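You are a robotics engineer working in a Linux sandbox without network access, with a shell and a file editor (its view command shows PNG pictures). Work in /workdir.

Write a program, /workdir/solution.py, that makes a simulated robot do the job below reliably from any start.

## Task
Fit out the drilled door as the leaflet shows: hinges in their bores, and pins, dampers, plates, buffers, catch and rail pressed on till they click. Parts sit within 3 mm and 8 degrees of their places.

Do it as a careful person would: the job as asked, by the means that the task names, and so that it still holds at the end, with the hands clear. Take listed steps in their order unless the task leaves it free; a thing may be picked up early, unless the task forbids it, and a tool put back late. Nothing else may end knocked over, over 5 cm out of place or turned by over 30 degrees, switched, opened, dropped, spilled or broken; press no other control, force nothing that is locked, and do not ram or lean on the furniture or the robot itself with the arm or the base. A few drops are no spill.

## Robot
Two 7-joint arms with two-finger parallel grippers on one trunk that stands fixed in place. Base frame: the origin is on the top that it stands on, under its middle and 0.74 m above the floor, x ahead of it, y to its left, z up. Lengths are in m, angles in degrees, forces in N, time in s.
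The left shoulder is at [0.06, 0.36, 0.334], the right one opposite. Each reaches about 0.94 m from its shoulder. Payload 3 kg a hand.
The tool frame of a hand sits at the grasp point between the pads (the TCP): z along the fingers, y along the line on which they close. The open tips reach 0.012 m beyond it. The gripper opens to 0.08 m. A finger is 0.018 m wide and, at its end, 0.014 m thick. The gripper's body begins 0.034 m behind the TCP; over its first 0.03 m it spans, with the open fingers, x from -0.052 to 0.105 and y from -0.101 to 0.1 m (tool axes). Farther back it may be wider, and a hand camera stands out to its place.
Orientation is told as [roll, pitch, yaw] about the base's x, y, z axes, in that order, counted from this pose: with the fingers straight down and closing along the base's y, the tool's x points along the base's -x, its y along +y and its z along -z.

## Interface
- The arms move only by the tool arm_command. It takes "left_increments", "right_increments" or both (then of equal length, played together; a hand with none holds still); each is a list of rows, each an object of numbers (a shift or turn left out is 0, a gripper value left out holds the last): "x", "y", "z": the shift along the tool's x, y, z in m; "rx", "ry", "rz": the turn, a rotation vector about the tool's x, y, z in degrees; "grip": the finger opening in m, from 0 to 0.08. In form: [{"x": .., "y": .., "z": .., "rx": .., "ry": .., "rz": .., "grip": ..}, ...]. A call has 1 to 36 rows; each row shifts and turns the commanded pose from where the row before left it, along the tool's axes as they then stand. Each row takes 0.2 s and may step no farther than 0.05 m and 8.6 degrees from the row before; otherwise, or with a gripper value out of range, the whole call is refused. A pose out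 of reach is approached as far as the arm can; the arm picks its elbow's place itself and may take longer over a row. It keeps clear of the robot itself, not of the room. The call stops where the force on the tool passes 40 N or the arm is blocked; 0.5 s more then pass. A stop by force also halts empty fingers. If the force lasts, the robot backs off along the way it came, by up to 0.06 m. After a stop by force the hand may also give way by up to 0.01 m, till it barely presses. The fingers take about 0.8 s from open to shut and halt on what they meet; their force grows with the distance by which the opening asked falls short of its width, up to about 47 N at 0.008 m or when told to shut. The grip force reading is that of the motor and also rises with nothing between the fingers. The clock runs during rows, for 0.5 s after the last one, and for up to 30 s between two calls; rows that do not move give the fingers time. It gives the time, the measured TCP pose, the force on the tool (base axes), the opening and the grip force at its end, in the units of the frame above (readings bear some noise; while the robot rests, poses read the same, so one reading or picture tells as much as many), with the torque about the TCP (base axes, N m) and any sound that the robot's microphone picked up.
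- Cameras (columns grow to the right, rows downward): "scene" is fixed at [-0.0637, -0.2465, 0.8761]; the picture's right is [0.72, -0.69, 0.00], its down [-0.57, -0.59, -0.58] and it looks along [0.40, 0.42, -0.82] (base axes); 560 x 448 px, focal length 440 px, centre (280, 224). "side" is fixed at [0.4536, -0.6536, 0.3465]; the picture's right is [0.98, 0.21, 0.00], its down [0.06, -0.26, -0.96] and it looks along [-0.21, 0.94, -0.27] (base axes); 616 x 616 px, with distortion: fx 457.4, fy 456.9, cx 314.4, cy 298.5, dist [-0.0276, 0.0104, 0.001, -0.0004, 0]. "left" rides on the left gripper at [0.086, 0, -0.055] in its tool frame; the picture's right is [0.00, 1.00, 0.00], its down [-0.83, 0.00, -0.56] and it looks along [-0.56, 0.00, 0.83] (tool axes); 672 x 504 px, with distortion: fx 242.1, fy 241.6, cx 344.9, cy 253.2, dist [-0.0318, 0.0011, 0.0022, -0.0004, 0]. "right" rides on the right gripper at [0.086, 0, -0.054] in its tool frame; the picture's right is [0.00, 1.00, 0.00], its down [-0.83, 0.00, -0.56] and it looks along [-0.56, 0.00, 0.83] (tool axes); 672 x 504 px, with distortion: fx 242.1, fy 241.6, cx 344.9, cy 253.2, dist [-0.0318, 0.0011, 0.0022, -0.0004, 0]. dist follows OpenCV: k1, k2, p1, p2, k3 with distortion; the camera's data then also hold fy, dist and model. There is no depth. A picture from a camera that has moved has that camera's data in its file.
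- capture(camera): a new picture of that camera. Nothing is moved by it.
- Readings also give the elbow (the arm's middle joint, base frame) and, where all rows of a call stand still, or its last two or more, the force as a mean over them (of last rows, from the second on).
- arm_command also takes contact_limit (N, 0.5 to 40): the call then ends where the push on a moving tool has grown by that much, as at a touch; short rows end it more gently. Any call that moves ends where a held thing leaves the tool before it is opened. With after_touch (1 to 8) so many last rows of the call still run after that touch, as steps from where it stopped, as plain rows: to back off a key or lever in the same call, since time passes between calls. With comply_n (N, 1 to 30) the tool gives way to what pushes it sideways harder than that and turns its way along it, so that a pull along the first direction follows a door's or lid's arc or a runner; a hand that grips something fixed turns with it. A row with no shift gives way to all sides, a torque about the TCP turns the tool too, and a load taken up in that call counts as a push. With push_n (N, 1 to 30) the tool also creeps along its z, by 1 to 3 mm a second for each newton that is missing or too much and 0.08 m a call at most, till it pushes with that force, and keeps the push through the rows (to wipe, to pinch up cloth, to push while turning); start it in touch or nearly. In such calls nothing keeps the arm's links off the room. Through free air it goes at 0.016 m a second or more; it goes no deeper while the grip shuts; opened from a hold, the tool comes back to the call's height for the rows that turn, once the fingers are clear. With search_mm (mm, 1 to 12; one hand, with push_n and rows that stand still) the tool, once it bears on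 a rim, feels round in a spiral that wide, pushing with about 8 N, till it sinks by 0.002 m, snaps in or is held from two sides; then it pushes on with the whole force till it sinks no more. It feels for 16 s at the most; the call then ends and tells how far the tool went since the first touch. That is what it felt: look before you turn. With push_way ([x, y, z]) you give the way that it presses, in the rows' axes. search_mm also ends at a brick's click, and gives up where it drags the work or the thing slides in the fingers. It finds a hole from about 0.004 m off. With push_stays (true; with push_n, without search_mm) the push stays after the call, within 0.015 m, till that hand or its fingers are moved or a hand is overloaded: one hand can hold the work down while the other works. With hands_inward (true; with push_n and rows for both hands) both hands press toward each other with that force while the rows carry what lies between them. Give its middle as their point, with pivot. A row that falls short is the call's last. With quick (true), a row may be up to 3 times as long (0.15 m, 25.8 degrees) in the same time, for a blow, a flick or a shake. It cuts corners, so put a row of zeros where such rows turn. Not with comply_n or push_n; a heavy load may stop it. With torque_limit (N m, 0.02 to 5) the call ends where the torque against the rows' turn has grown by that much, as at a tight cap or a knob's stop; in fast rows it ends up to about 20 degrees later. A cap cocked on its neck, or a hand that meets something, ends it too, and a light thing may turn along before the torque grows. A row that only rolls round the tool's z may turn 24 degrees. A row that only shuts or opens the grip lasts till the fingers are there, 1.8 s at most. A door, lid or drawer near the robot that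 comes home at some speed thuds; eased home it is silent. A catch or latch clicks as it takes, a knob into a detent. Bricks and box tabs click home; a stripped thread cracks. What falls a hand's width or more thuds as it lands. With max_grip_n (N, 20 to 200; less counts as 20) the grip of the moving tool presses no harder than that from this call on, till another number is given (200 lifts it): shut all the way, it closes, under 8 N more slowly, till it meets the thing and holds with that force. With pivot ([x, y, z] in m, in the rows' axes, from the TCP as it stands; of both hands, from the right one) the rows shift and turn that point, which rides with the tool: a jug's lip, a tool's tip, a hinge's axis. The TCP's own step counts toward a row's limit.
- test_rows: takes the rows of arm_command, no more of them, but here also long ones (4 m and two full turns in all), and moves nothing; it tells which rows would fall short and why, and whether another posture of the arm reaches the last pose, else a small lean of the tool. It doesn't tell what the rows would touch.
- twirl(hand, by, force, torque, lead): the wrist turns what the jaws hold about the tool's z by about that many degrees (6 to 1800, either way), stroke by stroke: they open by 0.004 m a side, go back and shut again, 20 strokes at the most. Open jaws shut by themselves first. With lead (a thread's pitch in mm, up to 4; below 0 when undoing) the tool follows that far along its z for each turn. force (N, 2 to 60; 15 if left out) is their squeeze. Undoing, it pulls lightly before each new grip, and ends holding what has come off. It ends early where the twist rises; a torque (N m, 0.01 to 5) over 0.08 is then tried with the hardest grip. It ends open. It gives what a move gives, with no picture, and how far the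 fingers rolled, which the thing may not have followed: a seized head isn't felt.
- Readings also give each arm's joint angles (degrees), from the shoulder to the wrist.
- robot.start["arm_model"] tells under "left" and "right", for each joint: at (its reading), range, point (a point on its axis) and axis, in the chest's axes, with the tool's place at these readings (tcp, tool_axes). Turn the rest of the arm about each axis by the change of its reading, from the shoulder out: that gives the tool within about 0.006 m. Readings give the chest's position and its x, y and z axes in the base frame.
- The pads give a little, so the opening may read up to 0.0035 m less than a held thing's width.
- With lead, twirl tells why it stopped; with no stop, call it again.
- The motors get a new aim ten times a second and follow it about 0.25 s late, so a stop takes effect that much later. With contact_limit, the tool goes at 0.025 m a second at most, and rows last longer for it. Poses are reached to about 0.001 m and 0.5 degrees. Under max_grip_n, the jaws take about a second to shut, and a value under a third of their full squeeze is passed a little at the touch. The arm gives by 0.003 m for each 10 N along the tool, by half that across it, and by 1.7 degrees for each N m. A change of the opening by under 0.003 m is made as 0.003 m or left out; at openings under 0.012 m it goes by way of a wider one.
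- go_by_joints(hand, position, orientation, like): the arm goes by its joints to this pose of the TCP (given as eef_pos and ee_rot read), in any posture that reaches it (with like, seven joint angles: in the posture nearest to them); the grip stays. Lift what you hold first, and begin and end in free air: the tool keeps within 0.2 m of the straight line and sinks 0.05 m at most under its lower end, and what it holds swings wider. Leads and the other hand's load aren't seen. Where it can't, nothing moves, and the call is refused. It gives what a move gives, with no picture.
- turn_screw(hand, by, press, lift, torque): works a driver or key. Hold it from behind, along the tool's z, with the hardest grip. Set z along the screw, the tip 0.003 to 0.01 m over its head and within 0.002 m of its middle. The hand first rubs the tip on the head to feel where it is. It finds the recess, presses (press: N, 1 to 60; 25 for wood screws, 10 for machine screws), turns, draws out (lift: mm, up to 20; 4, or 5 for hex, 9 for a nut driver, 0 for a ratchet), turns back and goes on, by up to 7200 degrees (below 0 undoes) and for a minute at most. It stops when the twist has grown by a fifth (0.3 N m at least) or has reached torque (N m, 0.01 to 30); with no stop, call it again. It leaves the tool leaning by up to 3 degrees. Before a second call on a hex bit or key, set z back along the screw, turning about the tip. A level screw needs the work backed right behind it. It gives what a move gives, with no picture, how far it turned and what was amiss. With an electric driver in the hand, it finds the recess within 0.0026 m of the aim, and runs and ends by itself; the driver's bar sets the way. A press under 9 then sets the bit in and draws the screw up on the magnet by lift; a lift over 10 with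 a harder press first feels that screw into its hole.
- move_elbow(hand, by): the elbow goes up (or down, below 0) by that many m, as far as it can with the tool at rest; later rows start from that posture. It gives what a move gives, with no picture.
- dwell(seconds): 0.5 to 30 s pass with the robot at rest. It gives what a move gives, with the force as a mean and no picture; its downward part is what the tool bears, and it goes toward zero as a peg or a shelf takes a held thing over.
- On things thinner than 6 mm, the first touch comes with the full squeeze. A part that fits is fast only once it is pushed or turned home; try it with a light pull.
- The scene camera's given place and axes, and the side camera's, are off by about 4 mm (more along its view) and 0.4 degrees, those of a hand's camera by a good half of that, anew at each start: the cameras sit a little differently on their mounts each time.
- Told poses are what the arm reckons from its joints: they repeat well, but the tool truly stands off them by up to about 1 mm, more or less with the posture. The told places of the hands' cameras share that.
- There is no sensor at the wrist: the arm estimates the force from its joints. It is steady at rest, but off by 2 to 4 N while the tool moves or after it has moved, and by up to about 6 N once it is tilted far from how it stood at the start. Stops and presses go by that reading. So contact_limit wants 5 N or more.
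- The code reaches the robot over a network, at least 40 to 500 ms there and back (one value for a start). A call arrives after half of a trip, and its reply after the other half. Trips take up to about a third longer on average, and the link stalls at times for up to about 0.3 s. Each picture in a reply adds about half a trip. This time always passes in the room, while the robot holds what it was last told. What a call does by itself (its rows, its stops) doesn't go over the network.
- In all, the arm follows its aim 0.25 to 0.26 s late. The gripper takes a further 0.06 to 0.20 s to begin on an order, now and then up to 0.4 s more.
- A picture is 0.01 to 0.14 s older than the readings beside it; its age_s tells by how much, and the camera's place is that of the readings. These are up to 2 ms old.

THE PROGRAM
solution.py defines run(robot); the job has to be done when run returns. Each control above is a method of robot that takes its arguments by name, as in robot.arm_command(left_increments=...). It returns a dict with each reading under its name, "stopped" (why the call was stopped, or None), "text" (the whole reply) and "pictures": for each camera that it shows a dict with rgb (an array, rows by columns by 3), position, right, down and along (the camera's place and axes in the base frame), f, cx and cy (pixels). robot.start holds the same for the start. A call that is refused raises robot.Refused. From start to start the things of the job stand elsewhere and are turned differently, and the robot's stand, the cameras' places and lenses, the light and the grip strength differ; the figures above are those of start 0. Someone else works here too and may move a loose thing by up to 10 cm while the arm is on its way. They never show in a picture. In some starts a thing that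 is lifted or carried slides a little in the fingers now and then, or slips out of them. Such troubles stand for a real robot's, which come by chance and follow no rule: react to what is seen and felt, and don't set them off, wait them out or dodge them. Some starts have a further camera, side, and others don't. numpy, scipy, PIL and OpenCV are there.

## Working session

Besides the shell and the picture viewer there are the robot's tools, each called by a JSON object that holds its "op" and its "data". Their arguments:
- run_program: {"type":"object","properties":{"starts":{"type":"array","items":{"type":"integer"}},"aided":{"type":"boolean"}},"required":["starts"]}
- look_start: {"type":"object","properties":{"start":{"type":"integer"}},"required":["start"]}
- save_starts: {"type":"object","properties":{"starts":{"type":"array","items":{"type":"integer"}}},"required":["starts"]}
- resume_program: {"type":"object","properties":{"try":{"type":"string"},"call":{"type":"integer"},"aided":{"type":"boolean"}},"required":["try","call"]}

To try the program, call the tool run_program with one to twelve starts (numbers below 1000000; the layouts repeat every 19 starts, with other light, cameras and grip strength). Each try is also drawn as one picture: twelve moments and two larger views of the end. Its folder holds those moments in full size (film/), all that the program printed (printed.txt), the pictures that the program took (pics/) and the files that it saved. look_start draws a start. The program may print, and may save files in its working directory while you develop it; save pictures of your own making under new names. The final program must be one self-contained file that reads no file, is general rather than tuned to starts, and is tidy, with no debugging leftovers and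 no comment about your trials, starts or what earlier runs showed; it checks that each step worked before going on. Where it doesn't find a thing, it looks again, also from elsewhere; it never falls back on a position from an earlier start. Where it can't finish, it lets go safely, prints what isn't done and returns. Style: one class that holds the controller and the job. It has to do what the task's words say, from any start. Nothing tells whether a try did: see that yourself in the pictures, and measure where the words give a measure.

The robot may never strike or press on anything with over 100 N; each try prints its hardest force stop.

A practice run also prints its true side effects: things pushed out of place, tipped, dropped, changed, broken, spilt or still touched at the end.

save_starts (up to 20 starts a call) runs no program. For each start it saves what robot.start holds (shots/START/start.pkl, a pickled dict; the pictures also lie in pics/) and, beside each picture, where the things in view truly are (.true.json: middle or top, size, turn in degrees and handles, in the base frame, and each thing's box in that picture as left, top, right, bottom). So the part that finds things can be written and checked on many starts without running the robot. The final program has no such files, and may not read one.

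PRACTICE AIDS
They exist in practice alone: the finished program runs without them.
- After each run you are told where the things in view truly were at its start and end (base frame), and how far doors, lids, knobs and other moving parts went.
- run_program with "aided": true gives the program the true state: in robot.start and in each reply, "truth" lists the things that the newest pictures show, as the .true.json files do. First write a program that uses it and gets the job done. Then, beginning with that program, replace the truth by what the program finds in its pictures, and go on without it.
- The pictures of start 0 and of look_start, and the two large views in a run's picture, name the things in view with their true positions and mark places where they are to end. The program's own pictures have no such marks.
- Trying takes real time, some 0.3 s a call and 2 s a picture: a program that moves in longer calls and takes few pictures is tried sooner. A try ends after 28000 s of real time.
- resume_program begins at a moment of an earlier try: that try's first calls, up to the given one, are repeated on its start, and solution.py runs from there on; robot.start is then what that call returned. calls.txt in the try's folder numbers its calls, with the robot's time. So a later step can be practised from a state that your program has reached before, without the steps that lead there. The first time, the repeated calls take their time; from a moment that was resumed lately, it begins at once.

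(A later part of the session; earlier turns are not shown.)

```bash
cd /workdir; cat dev/src/c_vis.py
```

```text
from b_things import *


# ---------------------------------------------------------------- seeing

def make_view(picture, correction, screens):
    axes = Rotation.from_matrix(np.transpose([picture[key] for key in ("right", "down", "along")])).as_rotvec(degrees=True)
    told = shift(1000 * np.array(picture["position"])) @ turn(axes)
    rgb = picture["rgb"].astype(np.float32)
    smooth = cv2.GaussianBlur(np.log(rgb + 25), (0, 0), 0.9)
    du, dv = (cv2.Sobel(smooth, -1, *order, scale=1 / 8) for order in ((1, 0), (0, 1)))
    tensor = np.dstack([(du * du - dv * dv).mean(2), (2 * du * dv).mean(2)])
    white = np.median(rgb[-50:], axis=(0, 1))
    red, green, blue = np.moveaxis(cv2.GaussianBlur(rgb, (0, 0), 0.7) * (white.mean() / white) + 8, 2, 0)
    hue, tinge = np.log(red / blue), np.log(green * green / red / blue)
    tints = np.dstack([np.minimum((80 - green) / 20, (0.3 - tinge) / 0.15) - np.maximum(abs(hue) - 0.3, 0) * 5,
                       (hue - 0.55) / 0.35, np.minimum(-hue - 0.35, np.log(blue / green)) / 0.25]).clip(0, 1)
    return Record(told=told, pose=told @ correction, rgb=rgb, tensor=tensor, tints=tints, screens=screens,
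                  noise=np.sqrt(np.median(norm(tensor, axis=2))), distortion=picture.get("dist", np.zeros(5)),
                  focus=np.array([picture["f"], picture.get("fy", picture["f"])]),
                  centre=np.array([picture["cx"], picture["cy"]]))


def project(view, points):
    local = (points - view.pose[:3, 3]) @ view.pose[:3, :3]
    x, y = np.moveaxis(np.clip(local[..., :2] / np.maximum(local[..., 2:], 1e-3), -2, 2), -1, 0)
    k1, k2, p1, p2, k3 = view.distortion
    r = x * x + y * y
    gain = 1 + r * (k1 + r * (k2 + r * k3))
    return np.stack([x * gain + 2 * p1 * x * y + p2 * (r + 2 * x * x),
                     y * gain + 2 * p2 * x * y + p1 * (r + 2 * y * y)], -1) * view.focus + view.centre


def sample(image, pixels):
    return cv2.remap(image, pixels.astype(np.float32), None, cv2.INTER_LINEAR)


def in_sight(view, points, screens):
    pixels = project(view, points)
    inside = ((pixels > 6) & (pixels < np.array(view.rgb.shape[1::-1]) - 7)).all(-1)
    eye, screens = view.pose[:3, 3], np.concatenate([view.screens, np.reshape(screens, (-1, 4, 4))])
    if inside.any():
        middle = points[inside].mean(0)
        spread, way = norm(points[inside] - middle, axis=1).max(), eye - middle
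        along = np.clip((screens[:, :3, 3] - middle) @ way / (way @ way), 0, 1)[:, None]
        near = norm(screens[:, :3, 3] - middle - along * way, axis=1) < spread + norm(screens[:, 3, :3], axis=1)
        inside[inside] = ~blocked(points[inside], eye, screens[near])
    return inside


def outline(form, poses, view, screens, every=1):
    """The edge samples of a shape at several poses, and which of them the view shows."""
    eyes = put(inv(poses), view.pose[None, :3, 3])
    edges = [np.broadcast_to(form.edges, (len(poses),) + form.edges.shape)]
    for solid in form.turned:
        x, y, _ = np.moveaxis((eyes - solid[:3, 3]) @ solid[:3, :3], 2, 0)
        flank = line(*np.outer([-1, 1], solid[:3, 2] * solid[3, 2]) + solid[:3, 3], form.step)
        for side in (1, -1):
            angle = np.arctan2(y, x) + side * np.arccos(np.minimum(1, solid[3, 0] / np.hypot(x, y)))
            offset = solid[3, 0] * np.stack([np.cos(angle), np.sin(angle)], 2) @ solid[:3, :2].T
            edges.append(flank + np.pad(offset, ((0, 0), (0, 0), (0, 4))))
    edges = np.concatenate(edges, 1)[:, ::every]
    own = edges[..., :3].reshape(-1, 3)
    shown = ~blocked(own, np.repeat(eyes[:, 0], edges.shape[1], 0), form.solids).reshape(edges.shape[:2])
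    points, ways = put(poses, edges[..., :3]), edges[..., 3:6] @ poses[:, :3, :3].transpose(0, 2, 1)
    shown[shown] = in_sight(view, points[shown], screens)
    pixels = project(view, points)
    normals = unit((project(view, points + ways / 2) - pixels)[..., ::-1] * [1, -1])
    lengths = every * edges[..., 6] * norm(np.cross(ways, unit(view.pose[:3, 3] - points)), axis=2)
    return points, pixels, normals, lengths * shown


def nearest_edges(view, pixels, normals, sigma):
    """For each sample, the offset in pixels of the likeliest picture edge, and the trust in it."""
    steps = np.arange(-2.5 * sigma - 1, 2.5 * sigma + 1.01, 0.5)
    tensor = sample(view.tensor, pixels[:, None] + steps[:, None] * normals[:, None])
    energy = norm(tensor, axis=2) + 1e-12
    u, v = normals.T[..., None]
    aligned = np.maximum((tensor[..., 0] * (u * u - v * v) + tensor[..., 1] * 2 * u * v) / energy, 0)[:, 1:-1]
    before, peak, after = np.sqrt([energy[:, :-2], energy[:, 1:-1], energy[:, 2:]])
    offset = steps[1:-1] + np.clip((before - after) / np.minimum(before - 2 * peak + after, -1e-9) / 4, -0.5, 0.5)
    trust = ((peak >= before) & (peak > after)) * aligned ** 2 * np.exp(-(offset / sigma) ** 2 / 2) / (
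        1 + (3 * view.noise / peak) ** 2)
    best = np.arange(len(pixels)), trust.argmax(1)
    return offset[best], trust[best]


def fit(form, pose, views, screens, slack=(20, 20, 20, 30, 30, 30), sigmas=(3, 2, 1.5, 1.2, 1, 0.8, 0.8),
        axes=np.eye(4), calibrate=False):
    """Moves a shape onto the edges in the views.

    Slack is how far it is expected to shift and turn along the axes. With calibrate, the mounting
    of the camera is corrected too. Gives the pose, and the matched and the visible edge length.
    """
    stiffness = 1 / np.square(tuple(slack) + ((4, 4, 6, 0.6, 0.6, 0.6) if calibrate else (1e-4,) * 6))
    total, axes = np.zeros(12), axes[:3, :3]
    for sigma in sigmas:
        pivot = put(pose, form.middle)
        matrix, pull, matched, visible = np.diag(stiffness), -stiffness * total, 0, 0
        for view in views:
            edges = outline(form, pose[None], view, screens)
            points, pixels, normals, lengths = (part[edges[3] > 0] for part in edges)
            if len(points):
                offset, trust = nearest_edges(view, pixels, normals, sigma)
                slope = 10 * ((project(view, points + np.eye(3)[:, None] / 10) - pixels) * normals).sum(2).T
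                rows = np.c_[slope @ axes, np.radians(np.cross(points - pivot, slope)) @ axes,
                             -slope @ view.pose[:3, :3],
                             -np.radians(np.cross(points - view.pose[:3, 3], slope)) @ view.pose[:3, :3]]
                matrix += rows.T @ (rows * trust[:, None])
                pull += rows.T @ (trust * offset)
                matched, visible = matched + trust @ lengths, visible + lengths.sum()
        change = np.linalg.solve(matrix, pull)
        total += change
        pose = shift(pivot + axes @ change[:3]) @ turn(axes @ change[3:6]) @ shift(-pivot) @ pose
        for view in views if calibrate else ():
            view.pose = view.pose @ shift(change[6:9]) @ turn(change[9:])
    return pose, matched, visible


def colouring(form, poses, view, screens, nudges=np.zeros((1, 2))):
    """How well the tints in the view agree with the shape's spots, for each pose and each nudge in pixels."""
    score = np.zeros((len(poses), len(nudges)))
    for point, facing, tint in form.spots:
        points = put(poses, [point])[:, 0]
        faces = (poses[:, :3, :3] @ facing * unit(view.pose[:3, 3] - points)).sum(1) >= 0.25 * norm(facing)
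        seen = sample(view.tints, project(view, points)[:, None] + nudges)[..., tint]
        score += (faces & in_sight(view, points, screens))[:, None] * 24 * (seen - 0.65)
    return score


def sharpness(view, point):
    """The view's pixels per mm at a point."""
    return view.focus[0] / norm(view.pose[:3, 3] - point)


def sweep(form, poses, shifts, views, screens, tolerance):
    """A coarse score for each of the poses, moved by each of the small shifts."""
    middle, scores = put(poses, [form.middle]).mean((0, 1)), 0
    for view in views:
        _, pixels, normals, lengths = outline(form, poses, view, screens, every=1 + len(form.edges) // 130)
        nudges = project(view, middle + shifts) - project(view, middle)
        energy = norm(view.tensor, axis=2) + 1e-12
        strength = energy / (energy + (5 * view.noise) ** 2)
        angle = np.arctan2(view.tensor[..., 1], view.tensor[..., 0])
        size = 2 * int(tolerance * sharpness(view, middle) / 2 + 0.5) + 1
        maps = np.array([cv2.blur(cv2.dilate(strength * np.maximum(np.cos(angle - k * np.pi / 4), 0) ** 2,
                                             np.ones((size, size))), (size, size)) for k in range(8)], np.float32)
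        way = np.round(np.arctan2(normals[..., 1], normals[..., 0]) * 8 / np.pi).astype(int) % 8
        i, j = np.nonzero(lengths)
        stride = [1, maps.shape[2]]
        index = way[i, j] * maps[0].size + np.round(pixels[i, j]).astype(int) @ stride
        score = colouring(form, poses, view, screens, nudges)
        for k, nudge in enumerate(np.round(nudges).astype(int) @ stride):
            score[:, k] += np.bincount(i, lengths[i, j] * (maps.take(index + nudge, mode="clip") - 0.45), len(poses))
        scores = scores + score / len(views)
    return scores


def rating(form, pose, views, screens):
    """How strongly the views speak for a shape at a pose, in mm of edge."""
    total = 0
    for view in views:
        _, pixels, normals, lengths = (part[0] for part in outline(form, pose[None], view, screens))
        total += lengths @ (nearest_edges(view, pixels, normals, 1.3)[1] - 0.3)
        total += colouring(form, pose[None], view, screens).item()
    return total / len(views)


def floor(points, solids):
    """The height of the highest of the upright solids under each point."""
    local = (points - solids[:, None, :3, 3]) @ solids[:, :3, :3]
    under = (abs(local[..., :2]) <= solids[:, 3:, :2]).all(2)
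    return (under * (solids[:, 2, 3:] + solids[:, 3, 2:3])).max(0)


def resting_poses(form, spot, supports):
    """Poses in which the shape could rest about a spot: flat, leaning over a step, or stuck in a hole."""
    around = spot + put(turn(Z, np.arange(0, 360, 45)), [[0.8 * form.radius, 0, 0]])[:, 0]
    heights = floor(around, supports)
    downhill = (heights.mean() - heights) @ (around - spot)
    leans = [(np.eye(4), height) for height in np.unique(np.round(np.r_[heights, floor(spot[None], supports)]))]
    if np.ptp(heights) > 3 and not form.shaft:
        leans.append((turn(unit(np.cross(Z, downhill)), 22), heights.min()))
    groups = []
    for down, (lean, height) in product(form.rests, leans):
        upright = np.eye(4)
        upright[:3, :3] = Rotation.align_vectors([-Z], [down])[0].as_matrix()
        is_round = len(form.turned) == 2 and abs(down[2]) == 1
        poses = lean @ turn(Z, np.arange(0, 1 if is_round else 360, 10.0)) @ upright @ shift(-form.middle)
        lowest = put(poses, form.edges[:, :3])[..., 2].min(1) - 2.5 * (is_round and down[2] < 0)
        groups.append(shift(spot * [1, 1, 0] + np.outer(height - lowest, Z)) @ poses)
        if form.shaft and down[2] == -1 and height > 20:
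            groups += [at(z=-depth) @ groups[-1] for depth in (form.shaft / 2, form.shaft)]
    return groups


def recognise(forms, spot, views, supports, screens, reach=12):
    """The likeliest (rating, shape, pose) readings of the thing near a spot, best first."""
    shifts = grid(reach, reach, 2).reshape(-1, 3)
    shifts = shifts[norm(shifts, axis=1) <= reach + 1]
    guesses = []
    for form in forms:
        groups = resting_poses(form, spot, supports)
        scores = sweep(form, np.concatenate(groups), shifts, views, screens, 1.5)
        best = []
        for poses, score in zip(groups, np.split(scores, np.cumsum([len(poses) for poses in groups]))):
            for _ in range(min(2, len(poses))):
                i, j = np.unravel_index(score.argmax(), score.shape)
                best.append((score[i, j], form, shift(shifts[j]) @ poses[i]))
                score[np.arange(i - 3, i + 4) % len(score)] = -np.inf
        guesses += sorted(best, key=lambda guess: -guess[0])[:6]
    guesses.sort(key=lambda guess: -guess[0])
    readings = []
    for _, form, pose in guesses[:8]:
        pose = fit(form, pose, views, screens, (3, 3, 1.5, 4, 4, 8), (2.5, 2, 1.5, 1.2, 1))[0]
        readings.append((rating(form, pose, views, screens), form, pose))
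    return sorted(readings, key=lambda reading: -reading[0])


def without(view, things, screens):
    """A copy of the view that lacks the edges of known things."""
    known = np.zeros(view.tensor.shape, np.float32)
    for thing in things:
        _, pixels, normals, lengths = (part[0] for part in outline(thing.shape, thing.pose[None], view, screens))
        half = 0.7 * thing.shape.step * sharpness(view, thing.pose[:3, 3]) + 1
        for pixel, (u, v) in zip(pixels[lengths > 0], normals[lengths > 0]):
            ends = np.round([pixel + half * np.array([v, -u]), pixel - half * np.array([v, -u])]).astype(int)
            cv2.line(known, *ends.tolist(), (u * u - v * v, 2 * u * v), 7)
    alike = (known * view.tensor).sum(2, keepdims=True) > 0.5 * norm(view.tensor, axis=2, keepdims=True)
    return Record(**{**vars(view), "tensor": view.tensor * ~alike})


def grid(half_x, half_y, step):
    """A table of level points about the origin."""
    x, y = (step * np.arange(-(half // step), half // step + 1) for half in (half_x, half_y))
    return np.stack(np.meshgrid(x, y, [0.0], indexing="ij"), -1)[:, :, 0]


def locate(form, guess, reach, views, screens):
    """The pose of a large shape that stands within reach of a guess, and the share of its edges that match."""
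    poses = combine(shift(grid(*reach, 24)), guess, turn(Z, np.arange(-12, 13, 3)))
    shifts = grid(8, 8, 8).reshape(-1, 3)
    scores = sweep(form, poses, shifts, views, screens, 9)
    fits = [fit(form, shift(shifts[scores[i].argmax()]) @ poses[i], views, screens, (20, 20, 0.001, 0.001, 0.001, 5),
                (5, 5, 4, 3, 2.5, 2, 1.5, 1.5)) for i in np.argsort(-scores.max(1))[:5]]
    pose, matched, visible = max(fits, key=lambda result: result[1])
    return pose, matched / (visible + 100)


def prominence(points, views, screens):
    """How much each point of a table of points 3 mm apart stands out in all views, by each tint and by edges."""
    total, weights = 0, 0.05
    for view in views:
        energy, way = norm(view.tensor, axis=2), view.pose[:3, 3] - points
        cues = sample(np.dstack([view.tints, energy / (energy + 0.045 ** 2)]), project(view, points))
        weight = (in_sight(view, points.reshape(-1, 3), screens).reshape(way.shape[:2])
                  * (view.focus[0] * way[..., 2] / (way ** 2).sum(2)) ** 2)[..., None]
        total, weights = total + weight * np.sqrt(cv2.GaussianBlur(cues, (0, 0), 1.2)), weights + weight
    cues = (total / weights) ** 2
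    return np.dstack([cv2.GaussianBlur(cues[..., :3], (0, 0), 0.8), cv2.GaussianBlur(cues[..., 3], (0, 0), 3.5)])


def clearest(views, point, screens, count):
    """Those of the views that show a point and what is round it best."""
    around = point + grid(8, 8, 8).reshape(-1, 3)
    worth = np.array([in_sight(view, around, screens).mean() * sharpness(view, point)
                      * unit(view.pose[:3, 3] - point)[2] for view in views])
    return [views[i] for i in np.argsort(-worth)[:count] if worth[i] > 0.4 * worth.max()]


def settled(form, pose):
    """The pose, made to lie flat if it nearly does."""
    for down in form.rests:
        lean = np.cross(pose[:3, :3] @ unit(down), -Z)
        if pose[2, :3] @ unit(down) < -0.995:
            pivot = put(pose, form.middle)
            return shift(pivot) @ turn(np.degrees(lean)) @ shift(-pivot) @ pose
    return pose


def discover(points, ground, views, supports, screens):
    """The (rating, shape, pose) of the small parts that the views show on the given ground."""
    readings = []
    kinds = ([PIN], [BUFFER], [CATCH], [HINGE, DAMPER, PLATE])
    for forms, score, least in zip(kinds, np.moveaxis(prominence(points, views, screens), 2, 0), (0.27, 0.3, 0.15, 0.27)):
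        score = score * ground
        peaks = (score == cv2.dilate(score, np.ones((7, 7)))) & (score > least)
        for spot, peak in zip(points[peaks], score[peaks]):
            best = clearest(views, spot, screens, 4)
            found = recognise(forms, spot, best, supports, screens, 0.3 * forms[0].radius + 4)[:1] if best else []
            LOG.append((spot, peak, found and (found[0][0], found[0][1].name)))
            readings += found
    parts = []
    for rated, form, pose in sorted(readings, key=lambda reading: -reading[0]):
        if rated > 0.9 * form.radius and all(clearance(place(pose, form.solids), place(other_pose, other.solids))
                                             > (-0.5 if other.shaft else 3) for _, other, other_pose in parts):
            parts.append((rated, form, settled(form, pose)))
    return parts
LOG=[]
```

```bash
cd /workdir; sed -n 1,440p dev/src/d_ctl.py
```

```text
from c_vis import *

# ---------------------------------------------------------------- the controller and the job

CAMERA = at(86, 0, -55) @ turn(Y, -34) @ turn(Z, 90)
STAND_OFF, HOVER = 35, 14


def ceiling(height):
    """The space under a height, for the arms to keep out of while it is not known what stands there."""
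    return box(0, 900, -1000, 1000, 0, height)


def tilt(poses):
    """How far the tools point away from straight down."""
    return np.degrees(np.arccos(np.clip(-poses[..., 2, 2], -1, 1)))


def crowding(gap, least, scale):
    """The cost of coming this close to something."""
    return np.where(gap > least, 3 * np.exp((least - np.maximum(gap, least)) / scale), np.inf)


def centre(thing):
    return put(thing.pose, thing.shape.middle)


class DoorFitter:
    def __init__(self, robot):
        self.robot = robot
        self.random = np.random.default_rng(0)
        self.arms, self.fixed = [], [TABLE, *TRUNK]
        for name, model in robot.start["arm_model"].items():
            sign = np.sign(model["axis"][0][2])
            shoulder = 1000 * np.add(robot.start["chest position"], model["point"][1])
            self.arms.append(Record(name=name, signs=np.array([sign, 1] * 3 + [sign]), limits=np.array(model["range"]),
                                    shoulder=shoulder, side=np.sign(shoulder[1]), correction=np.eye(4), load=None,
                                    parked=np.array([-45, -30, 0, 141, 0, 69, 0.0])))
            foot = shift(shoulder * [1, 1, 0])
            self.fixed += [cylinder(66, 0, 280, foot), cylinder(98, 0, 150, foot), box(-160, -40, -95, 95, 0, 120, foot)]
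        self.unknown = ceiling(290)
        self.board = self.door = self.leaflet = None
        self.parts, self.mislaid, self.doubts = [], [], []
        self.seats = [Record(shape=form, pose=pose, part=None, done=False) for form, pose in SEATS]
        self.door_in_doubt = False
        self.clicks = self.snags = 0
        self.note(robot.start)

    # ------------------------------------------------------------ what is where

    def things(self, *but):
        return [thing for thing in (self.board, self.door, self.leaflet, *self.parts)
                if thing and not any(thing is one for one in but)]

    def scenery(self, *but):
        return np.concatenate([self.fixed] + [place(thing.pose, thing.shape.solids) for thing in self.things(*but)])

    def supports(self):
        return np.concatenate([[TABLE]] + [place(thing.pose, thing.shape.solids) for thing in (self.board, self.door)])

    def other(self, arm):
        return self.arms[arm is self.arms[0]]

    def body(self, arm):
        upper, lower, _ = arm_solids(arm, arm.joints)
        return np.concatenate([upper, lower, place(arm.pose, hand_solids(arm.opening))])

    def add_part(self, form, pose, score):
        self.parts.append(Record(shape=form, pose=pose, rating=score, seat=None, tries=0, moves=0))
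        self.log("found", form.name, centre(self.parts[-1]), score)
        return self.parts[-1]

    def relocate(self, thing, pose):
        for part in self.parts if thing is self.door else ():
            if part.seat:
                part.pose = pose @ inv(thing.pose) @ part.pose
        thing.pose = pose

    def lose(self, part):
        """Forgets a part and marks the place for a new look."""
        self.parts = [one for one in self.parts if one is not part]
        self.mislaid.append(centre(part) * [1, 1, 0])
        if part.seat:
            part.seat.part = None

    def note(self, reply):
        for arm in self.arms:
            roll, pitch, yaw = reply[arm.name + "_ee_rot"]
            pose = (shift(1000 * np.array(reply[arm.name + "_eef_pos"]))
                    @ turn(Z, yaw) @ turn(Y, pitch) @ turn(X, roll) @ DOWN)
            if arm.load:
                arm.load.pose = pose @ inv(arm.pose) @ arm.load.pose
            arm.pose = pose
            arm.joints = np.array(reply[arm.name + "_joint angles"])
            arm.opening = 1000 * reply[arm.name + "_finger_gap"]
            arm.force = np.array(reply[arm.name + "_contact_force"])
        self.clicks += sum(row.count("snap") + row.count("click") for row in reply["text"].splitlines()
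                           if row.startswith("heard"))
        for arm in self.arms:
            if arm.load and arm.opening < 1.5:
                part, arm.load = arm.load, None
                self.lose(part)
                raise Setback("the %s has slipped away" % part.shape.name)
        return reply

    # ------------------------------------------------------------ moving

    def command(self, arm, rows, **options):
        return self.note(self.robot.arm_command(**{arm.name + "_increments": rows}, **options))

    def glide(self, arm, goal, step=15, **options):
        """Moves the tool in a straight line; tells whether the move ran to its end."""
        change = inv(arm.pose) @ goal
        spin = turn_vector(change)
        count = int(max(norm(change[:3, 3]) / step, norm(spin) / 6)) + 1
        rows = [dict(zip(("x", "y", "z", "rx", "ry", "rz"),
                         np.r_[put(turn(spin, -i / count), change[:3, 3]) / 1000 / count, spin / count].tolist()))
                for i in range(count)]
        return not self.command(arm, rows, **options)["stopped"]

    def steer(self, arm, goal):
        """Brings the tool precisely to a pose close by, through free air."""
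        for tolerance in 0.4, 0.6, 0.8:
            self.glide(arm, goal)
            if norm((arm.pose - goal)[:2, 3]) < tolerance:
                return
        if norm((arm.pose - goal)[:3, 3]) > 2:
            raise Setback("the hand does not get where it should")

    def lift(self, arm, height):
        if height > 0:
            self.glide(arm, at(z=height) @ arm.pose)

    def grip(self, arm, opening):
        self.command(arm, [{"grip": float(min(opening, 80)) / 1000}])

    def spread(self, arm):
        """Opens the fingers out of the camera's view, well above the table."""
        if arm.opening < 70:
            self.lift(arm, 115 - arm.pose[2, 3])
            self.grip(arm, 80)

    def carried(self, arm):
        """The solids of the hand and its load, in the tool's frame."""
        load = [place(inv(arm.pose) @ arm.load.pose, arm.load.shape.solids)] if arm.load else []
        return np.concatenate([hand_solids(arm.opening), *load])

    def gateway(self, arm, pose, like):
        """Where a free, straight way up from a tool pose leaves the low space, and the joint angles there."""
        carried = self.carried(arm)
        depth = -clearance(place(pose, carried), self.unknown)
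        if not 0 < depth < 150:
            return pose, None
        slants = np.vstack([Z, unit(Z / 10 - pose[:3, 2]), (turn(Z, np.arange(0, 360, 45)) @ turn(Y, 20))[:, :3, 2]])
        trails = shift(np.linspace(0, slants * (depth + 4) / np.maximum(slants[:, 2:], 0.6), 9, axis=1)) @ pose
        gaps = clearance(place(trails, carried), [*self.scenery(arm.load), *self.body(self.other(arm))])
        joints, cost = best_postures(arm, trails[:, -1], like, pull=0.03)
        cost += 3 * np.exp(-gaps[:, 1:].min(1) / 4) + 3 * np.exp(-gaps[:, -1] / 8) + 5 * (1 - slants[:, 2])
        return trails[cost.argmin(), -1], joints[cost.argmin()] if np.isfinite(cost.min()) else None

    def room(self, arm, joints):
        """The clearance of the arm and its load at each of these joint angles: from things and from the unknown."""
        upper, lower, tool = arm_solids(arm, joints)
        lower, partner = np.concatenate([lower, place(tool, self.carried(arm))], 1), self.body(self.other(arm))
        known = clearance(lower, np.concatenate([self.scenery(arm.load), partner]))
        return np.array([np.minimum(known, clearance(upper, partner)), clearance(lower, self.unknown)])

    def passable(self, arm, start, end):
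        """Whether the direct way keeps well clear of things, and leaves and enters the low space steeply."""
        joints = np.linspace(start, end, int(abs(end - start).max() / 1.5) + 4)
        spots, room = arm_frames(arm, joints)[-1][:, :2, 3], self.room(arm, joints)
        needed = [room[:, [i]] + [norm(joints - joints[i], axis=1) / 2, 2 * norm(spots - spots[i], axis=1) - 30]
                  for i in (0, -1)]
        return (room > np.minimum(np.minimum(*needed), [[20], [0]]) - 1.5).all()

    def route(self, arm, goal):
        """Joint angles to pass through on a free and low way to the goal, or None."""
        if self.passable(arm, arm.joints, goal):
            return [goal]
        ends = np.array([arm.joints, goal])
        tools = arm_frames(arm, ends)[-1]
        raised = combine(shift(np.outer([25, 50, 80, 120, 200], Z)), tools)
        backed = (tools @ shift(np.outer([40, 100], -Z))[:, None]).reshape(-1, 4, 4)
        spots = self.random.uniform([250, -350, 120], [480, 350, 400], (60, 3)) + arm.shoulder * Y / 2
        aloft = shift(spots) @ turn(Z, self.random.uniform(-150, 150, 60)) @ DOWN
        between = np.linspace(*ends, 7)[1:-1].repeat(8, 0) + self.random.normal(0, 8, (40, 7))
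        arched = arm_frames(arm, between)[-1]
        arched[:, 2, 3] = np.maximum(arched[:, 2, 3], self.random.uniform(130, 330, 40))
        nodes, cost = best_postures(arm, np.concatenate([raised, backed, aloft, arched]),
                                    np.concatenate([np.tile(ends, (37, 1)), between]), pull=0.05)
        nodes = nodes[np.isfinite(cost)]
        nodes = np.concatenate([ends, nodes[(self.room(arm, nodes).T > [10, 0]).all(1)]])
        toll = 15 + arm_frames(arm, nodes)[-1][:, 2, 3] / (4 if arm.load else 20)
        queue, reached = [(0, 0, [0])], set()
        while queue:
            _, spent, path = heapq.heappop(queue)
            if path[-1] in reached or len(path) > 1 and not self.passable(arm, *nodes[path[-2:]]):
                continue
            if path[-1] == 1:
                return list(nodes[path[1:]])
            reached.add(path[-1])
            for i in set(range(len(nodes))) - reached if len(path) < 6 else ():
                total = spent + norm(nodes[i] - nodes[path[-1]]) + toll[i] * (i != 1)
                heapq.heappush(queue, (total + norm(nodes[i] - goal), total, path + [i]))

    def swing(self, arm, goal):
        """Goes straight to these joint angles in short legs; tells whether it arrived."""
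        for joints in np.linspace(arm.joints, goal, int(abs(goal - arm.joints)[:6].max() / 45) + 2)[1:]:
            tool = arm_frames(arm, joints)[-1]
            angles = Rotation.from_matrix((tool @ DOWN)[:3, :3]).as_euler("xyz", degrees=True)
            try:
                reply = self.note(self.robot.go_by_joints(hand=arm.name, position=(tool[:3, 3] / 1000).tolist(),
                                                          orientation=angles.tolist(), like=joints.tolist()))
            except self.robot.Refused:
                return False
            if reply["stopped"] or abs(arm.joints - joints).max() > 40:
                return False
        return True

    def travel(self, arm, goal):
        """Goes to these joint angles round all that is known; tells whether it arrived."""
        way_out, joints = self.gateway(arm, arm.pose, arm.joints)
        if joints is not None:
            self.glide(arm, way_out, step=20)
        route = self.route(arm, goal)
        return bool(route) and all(self.swing(arm, joints) for joints in route)

    def go_to(self, arm, pose, like=None):
        joints, cost = best_postures(arm, pose[None], *((arm.joints, 0) if like is None else (like, 0.1)))
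        entry = self.gateway(arm, pose, joints[0])[1]
        if not (np.isfinite(cost[0]) and any(self.travel(arm, joints[0] if entry is None else entry) for _ in range(2))
                and (entry is None or self.glide(arm, pose))):
            raise Setback("no free way for the %s arm" % arm.name)

    def go_near(self, arm, pose, like):
        """Goes straight to a pose if that is a small, free step, and else by way of the open space."""
        change = inv(arm.pose) @ pose
        trail = arm.pose @ shift(np.linspace(0, change[:3, 3], 8)) @ turn(np.linspace(0, turn_vector(change), 8))
        gaps = clearance(place(trail, self.carried(arm)), self.scenery(arm.load))
        if norm(change[:3, 3]) > 45 or abs(like - arm.joints).max() > 50 or gaps.min() < min(gaps[0], gaps[-1], 6) - 1:
            self.go_to(arm, pose, like)
        else:
            self.glide(arm, pose)

    def park(self, arm):
        if abs(arm.joints - arm.parked).max() > 10:
            self.go_to(arm, arm_frames(arm, arm.parked)[-1], arm.parked)

    # ------------------------------------------------------------ looking

    def capture(self, arm):
        picture = self.robot.capture(camera=arm.name)["pictures"][arm.name]
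        own = self.body(arm)
        own = own[norm(own[:, :3, 3] - put(arm.pose, CAMERA[:3, 3]), axis=1) > 50]
        return make_view(picture, arm.correction, np.concatenate([own, self.body(self.other(arm))]))

    def observe(self, arm, points, distance, count, target=None):
        """Takes pictures that show the points from about that distance and from different sides."""
        screens = np.concatenate([self.scenery(target), self.body(self.other(arm))])
        views, draw, size = [], self.random.uniform, 300
        while len(views) < count and size < 3000:
            tools = turn(Z, draw(-180, 180, size)) @ DOWN @ turn(Y, draw(-25, 45, size)) @ turn(X, draw(-20, 20, size))
            bearing = unit(np.c_[draw(-0.5, 0.5, size), draw(-0.45, 0.1, size), np.ones(size)])
            aim = put(CAMERA, bearing * distance * draw(0.9, 1.1 + size / 3000, (size, 1)))
            tools = shift(self.random.choice(points, size)) @ tools @ shift(-aim)
            hands = place(tools, hand_solids(arm.opening))
            tools = tools[(clearance(hands, screens) >= 20) & (clearance(hands, self.unknown) > 2)]
            joints, cost = best_postures(arm, tools, arm.joints, pull=0.008)
            local = put(inv(tools @ CAMERA), points)
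            worth = (abs(local[..., 0]) < 1.1 * local[..., 2]) & (abs(local[..., 1] / local[..., 2] + 0.35) < 0.55)
            worth = worth * np.minimum(1, distance / norm(local, axis=2)) ** 2
            eyes = (tools @ CAMERA)[:, None, :3, 3] + 0 * points
            for view in views:
                alike = (unit(eyes - points) * unit(view.pose[:3, 3] - points)).sum(2)
                near = np.minimum(1, distance / norm(view.pose[:3, 3] - points, axis=1)) ** 2
                worth *= 1 - in_sight(view, points, screens) * near * (0.4 + 0.55 * np.exp(4 * (alike - 1)))
            for i in np.nonzero(np.isfinite(cost))[0]:
                worth[i] *= ~blocked(points, eyes[i], screens)
            cost -= 3 * np.log(worth.mean(1) + 1e-9)
            order = np.argsort(cost)[:40]
            order = order[cost[order] < 40]
            if any(self.travel(arm, joints[i]) for i in order[self.room(arm, joints[order])[0] > 12][:4]):
                views.append(self.capture(arm))
            else:
                size *= 3
        if not views:
            raise Setback("no place to look from")
        return views

    def close_views(self, arm, part, count):
        """Pictures of a part from near by, without the edges of other things."""
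        views = self.observe(arm, centre(part) + grid(6, 6, 6).reshape(-1, 3)[::2] + 3 * Z, 150, count, part)
        return [without(view, self.things(part), self.scenery()) for view in views]

    def refit(self, thing, views, slack=(3, 3, 0.3, 0.02, 0.02, 1), sigmas=(4, 3, 2, 1.5, 1, 0.8), axes=np.eye(4)):
        """Corrects a thing's pose by these views; tells whether they show it there."""
        pose, matched, visible = fit(thing.shape, thing.pose, views, self.scenery(thing), slack, sigmas, axes)
        self.log("refit", thing.shape.name, (pose - thing.pose)[:3, 3], turn_vector(pose @ inv(thing.pose)), matched, visible)
        if matched <= (0.6 if thing is self.door else 0.25) * visible:
            return False
        self.relocate(thing, pose)
        return True

    def find_workplace(self):
        """Finds the board, the door and the leaflet from above."""
        for arm in self.arms:
            self.lift(arm, 350 - arm.pose[2, 3])
        views = []
        for x, y in ((330, 150), (390, 0), (360, 300)):
            for arm in self.arms:
                self.park(self.other(arm))
                self.go_to(arm, at(x, y * arm.side, 380) @ DOWN)
                views.append(self.capture(arm))
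            board = locate(BOARD, at(310, 0, 9), (72, 336), views, ())
            door = locate(DOOR, board[0] @ at(z=18), (48, 48), views, ())
            leaflet = locate(LEAFLET, board[0] @ at(170, 0, -9), (72, 120), views, ())
            self.log("workplace", [(pose[:3, 3], turn_vector(pose)[2].round(1), round(share, 2)) for pose, share in (board, door, leaflet)])
            if min(board[1], door[1], leaflet[1]) > 0.3:
                self.board, self.door, self.leaflet = (Record(shape=form, pose=found[0]) for form, found in (
                    (BOARD, board), (DOOR, door), (LEAFLET, leaflet)))
                self.unknown = ceiling(88)
                self.fixed += [box(-400, 600, 650 * side, 1100 * side, -9, 150, board[0]) for side in (1, -1)]
                return
        raise Setback("the door is not to be seen")

    def calibrate(self, arm):
        """Learns how the camera sits on the hand, by turning the hand above the door."""
        self.park(self.other(arm))
        poses = combine(self.door.pose, shift(grid(20, 90, 20) + 105 * Z), turn(Z, np.arange(0, 360, 45)), DOWN)
        joints, cost = best_postures(arm, poses, arm.joints, pull=0)
        turns = np.repeat(joints[np.argsort(cost)[:60], None], 4, 1)
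        turns[..., 6] = arm.limits[6].mean() + np.array([-130, -45, 45, 130])
        room = self.room(arm, turns.reshape(-1, 7))[0].reshape(-1, 4)
        views = [self.capture(arm) for joints in turns[(room > 15).sum(1).argmax()]
                 if self.room(arm, joints[None])[0, 0] > 15 and self.travel(arm, joints)]
        pose, matched, visible = fit(DOOR, self.door.pose, views, self.scenery(self.door), (20, 20, 0.001, 0.2, 0.2, 5),
                                     (6, 5, 4, 3, 2, 1.5, 1, 1, 0.8, 0.8), calibrate=True)
        if len(views) < 3 or matched < 0.4 * visible:
            raise Setback("the %s camera cannot be calibrated" % arm.name)
        arm.correction = inv(views[0].told) @ views[0].pose
        self.door.pose = shift(pose[:3, 3]) @ turn(Z, turn_vector(pose)[2])
        self.log("calibrated", len(views), matched / visible, pose[:3, 3], turn_vector(pose), arm.correction[:3, 3], turn_vector(arm.correction) * 10)

    def survey(self, arm, middle, reach, count):
        """Looks over an area afresh and notes the loose parts in it."""
        self.park(self.other(arm))
        self.spread(arm)
        points = grid(*reach, 3) + middle
        points[..., 2] = floor(points.reshape(-1, 3), self.supports()).reshape(points.shape[:2]) + 7
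        ground = clearance(place(shift(points), [cylinder(1, 0, 1)]),
                           [*self.fixed[1:], *place(self.leaflet.pose, LEAFLET.solids)], 8.0) > 6
        views = self.observe(arm, points[::14, ::14][ground[::14, ::14]] + 15 * Z, 250, count)
        for thing in self.board, self.door, self.leaflet:
            self.refit(thing, views, (3, 3, 0.001, 0.001, 0.001, 1))
        self.parts = [part for part in self.parts
                      if part.seat or (abs(centre(part) - middle)[:2] > np.subtract(reach, 15)).any()]
        self.find_rail(views)
        screens = self.scenery()
        views = [without(view, self.things(), screens) for view in views]
        for rated, form, pose in discover(points, ground, views, self.supports(), screens):
            if all(clearance(place(pose, form.solids), place(part.pose, part.shape.solids)) > -1 for part in self.parts):
                self.add_part(form, pose, rated)

    def find_rail(self, views):
        if not any(part.shape is RAIL for part in self.parts):
            self.add_part(RAIL, self.board.pose @ at(0, -315, 5) @ turn(Z, 90), 0)

    def survey_table(self):
        for arm in self.arms:
            self.survey(arm, put(self.board.pose, [15, 275 * arm.side, 0]), (315, 300), 7)

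    def handiest(self, spot):
        """The arm that is best placed to look at a spot; after setbacks, at times the other one."""
        arm = min(self.arms, key=lambda arm: abs(norm((spot - arm.shoulder)[:2]) - 450))
        return self.other(arm) if self.snags % 4 == 3 else arm

    def look_round(self):
        """Looks afresh at the place from which a part has gone."""
        spot = self.mislaid[-1]
        self.survey(self.handiest(spot), spot, (140, 140), 4)
        self.doubts.append(self.mislaid.pop())

    def find_door(self, arm):
        """Finds the door again from above."""
        self.park(self.other(arm))
        views = self.observe(arm, put(self.door.pose, grid(110, 170, 55).reshape(-1, 3) + 2 * Z), 260, 3)
        if not self.refit(self.door, views, (5, 5, 0.001, 0.001, 0.001, 2)):
            pose, share = locate(DOOR, self.door.pose, (120, 120), views, ())
            if share < 0.3:
                raise Setback("the door is not to be seen")
            self.relocate(self.door, pose)
        self.door_in_doubt = False

    def inspect(self, arm, part):
        """Makes sure from close by what a loose part is and how it lies."""
        self.park(self.other(arm))
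        self.spread(arm)
        views = self.close_views(arm, part, 3)
        if part.shape is RAIL:
            found = self.refit(part, views, (2, 2, 1, 1, 1, 1))
        else:
            readings = recognise(SMALL_PARTS, centre(part), views, self.supports(), self.scenery(part))
            self.log("inspect", part.shape.name, [(round(r), f.name, round(p[2, 2], 1)) for r, f, p in readings[:4]], put(readings[0][2], readings[0][1].middle))
            part.rating, form, pose = readings[0]
            found = part.rating > form.radius
            if found:
                part.shape, part.pose = form, settled(form, pose)
        if not found:
            self.lose(part)
            raise Setback("the %s is not where it was" % part.shape.name)

    # ------------------------------------------------------------ planning

    def ways(self, arm, poses, grasps, part, rise, least=0.4, pull=0):
        """For each grasp, the easiest of the part's poses to use it at: cost, pose and joint angles.

        The hand has to be free to rise by so much and to back off along its fingers.
        """
        obstacles = self.scenery(part)
        tools, which = combine(poses, grasps["pose"]), np.tile(np.arange(len(grasps)), len(poses))
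        alive = np.nonzero((tilt(tools) < 50) & (abs(tools[:, 2, 1]) < 0.45))[0]
        hands = hands_of(grasps)
        snug = clearance(place(tools[alive], hands[which[alive]]), obstacles, 4.0)
        alive, snug = alive[snug > least], snug[snug > least]
        tools, which = tools[alive], which[alive]
        gap = np.min([clearance(place(moved, hands[which]), obstacles, 7.0) for moved in (
            at(z=4) @ tools, at(z=rise / 2) @ tools, at(z=rise) @ tools, tools @ at(z=-STAND_OFF / 2),
            tools @ at(z=-STAND_OFF))], 0)
        joints, strain = best_postures(arm, tools, arm.joints, pull)
        partner = arm_solids(self.other(arm), self.other(arm).parked)[0]
        found = Record(cost=np.full((len(poses), len(grasps)), np.inf), joints=np.zeros((len(poses), len(grasps), 7)))
        found.joints.reshape(-1, 7)[alive] = joints
        found.cost.flat[alive] = (grasps["cost"][which] + (tilt(tools) / 35) ** 2 + crowding(gap, least, 1.5) + strain
                                  + crowding(snug, least, 1) / 2 + self.random.uniform(0, self.snags, len(alive))
                                  + crowding(clearance(arm_solids(arm, joints)[1], [*obstacles, *partner], 40.0), 5, 10))
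        best = found.cost.argmin(0), np.arange(len(grasps))
        return Record(cost=found.cost[best], poses=poses[best[0]], joints=found.joints[best])

    def target(self, seat):
        return self.door.pose @ seat.pose
```

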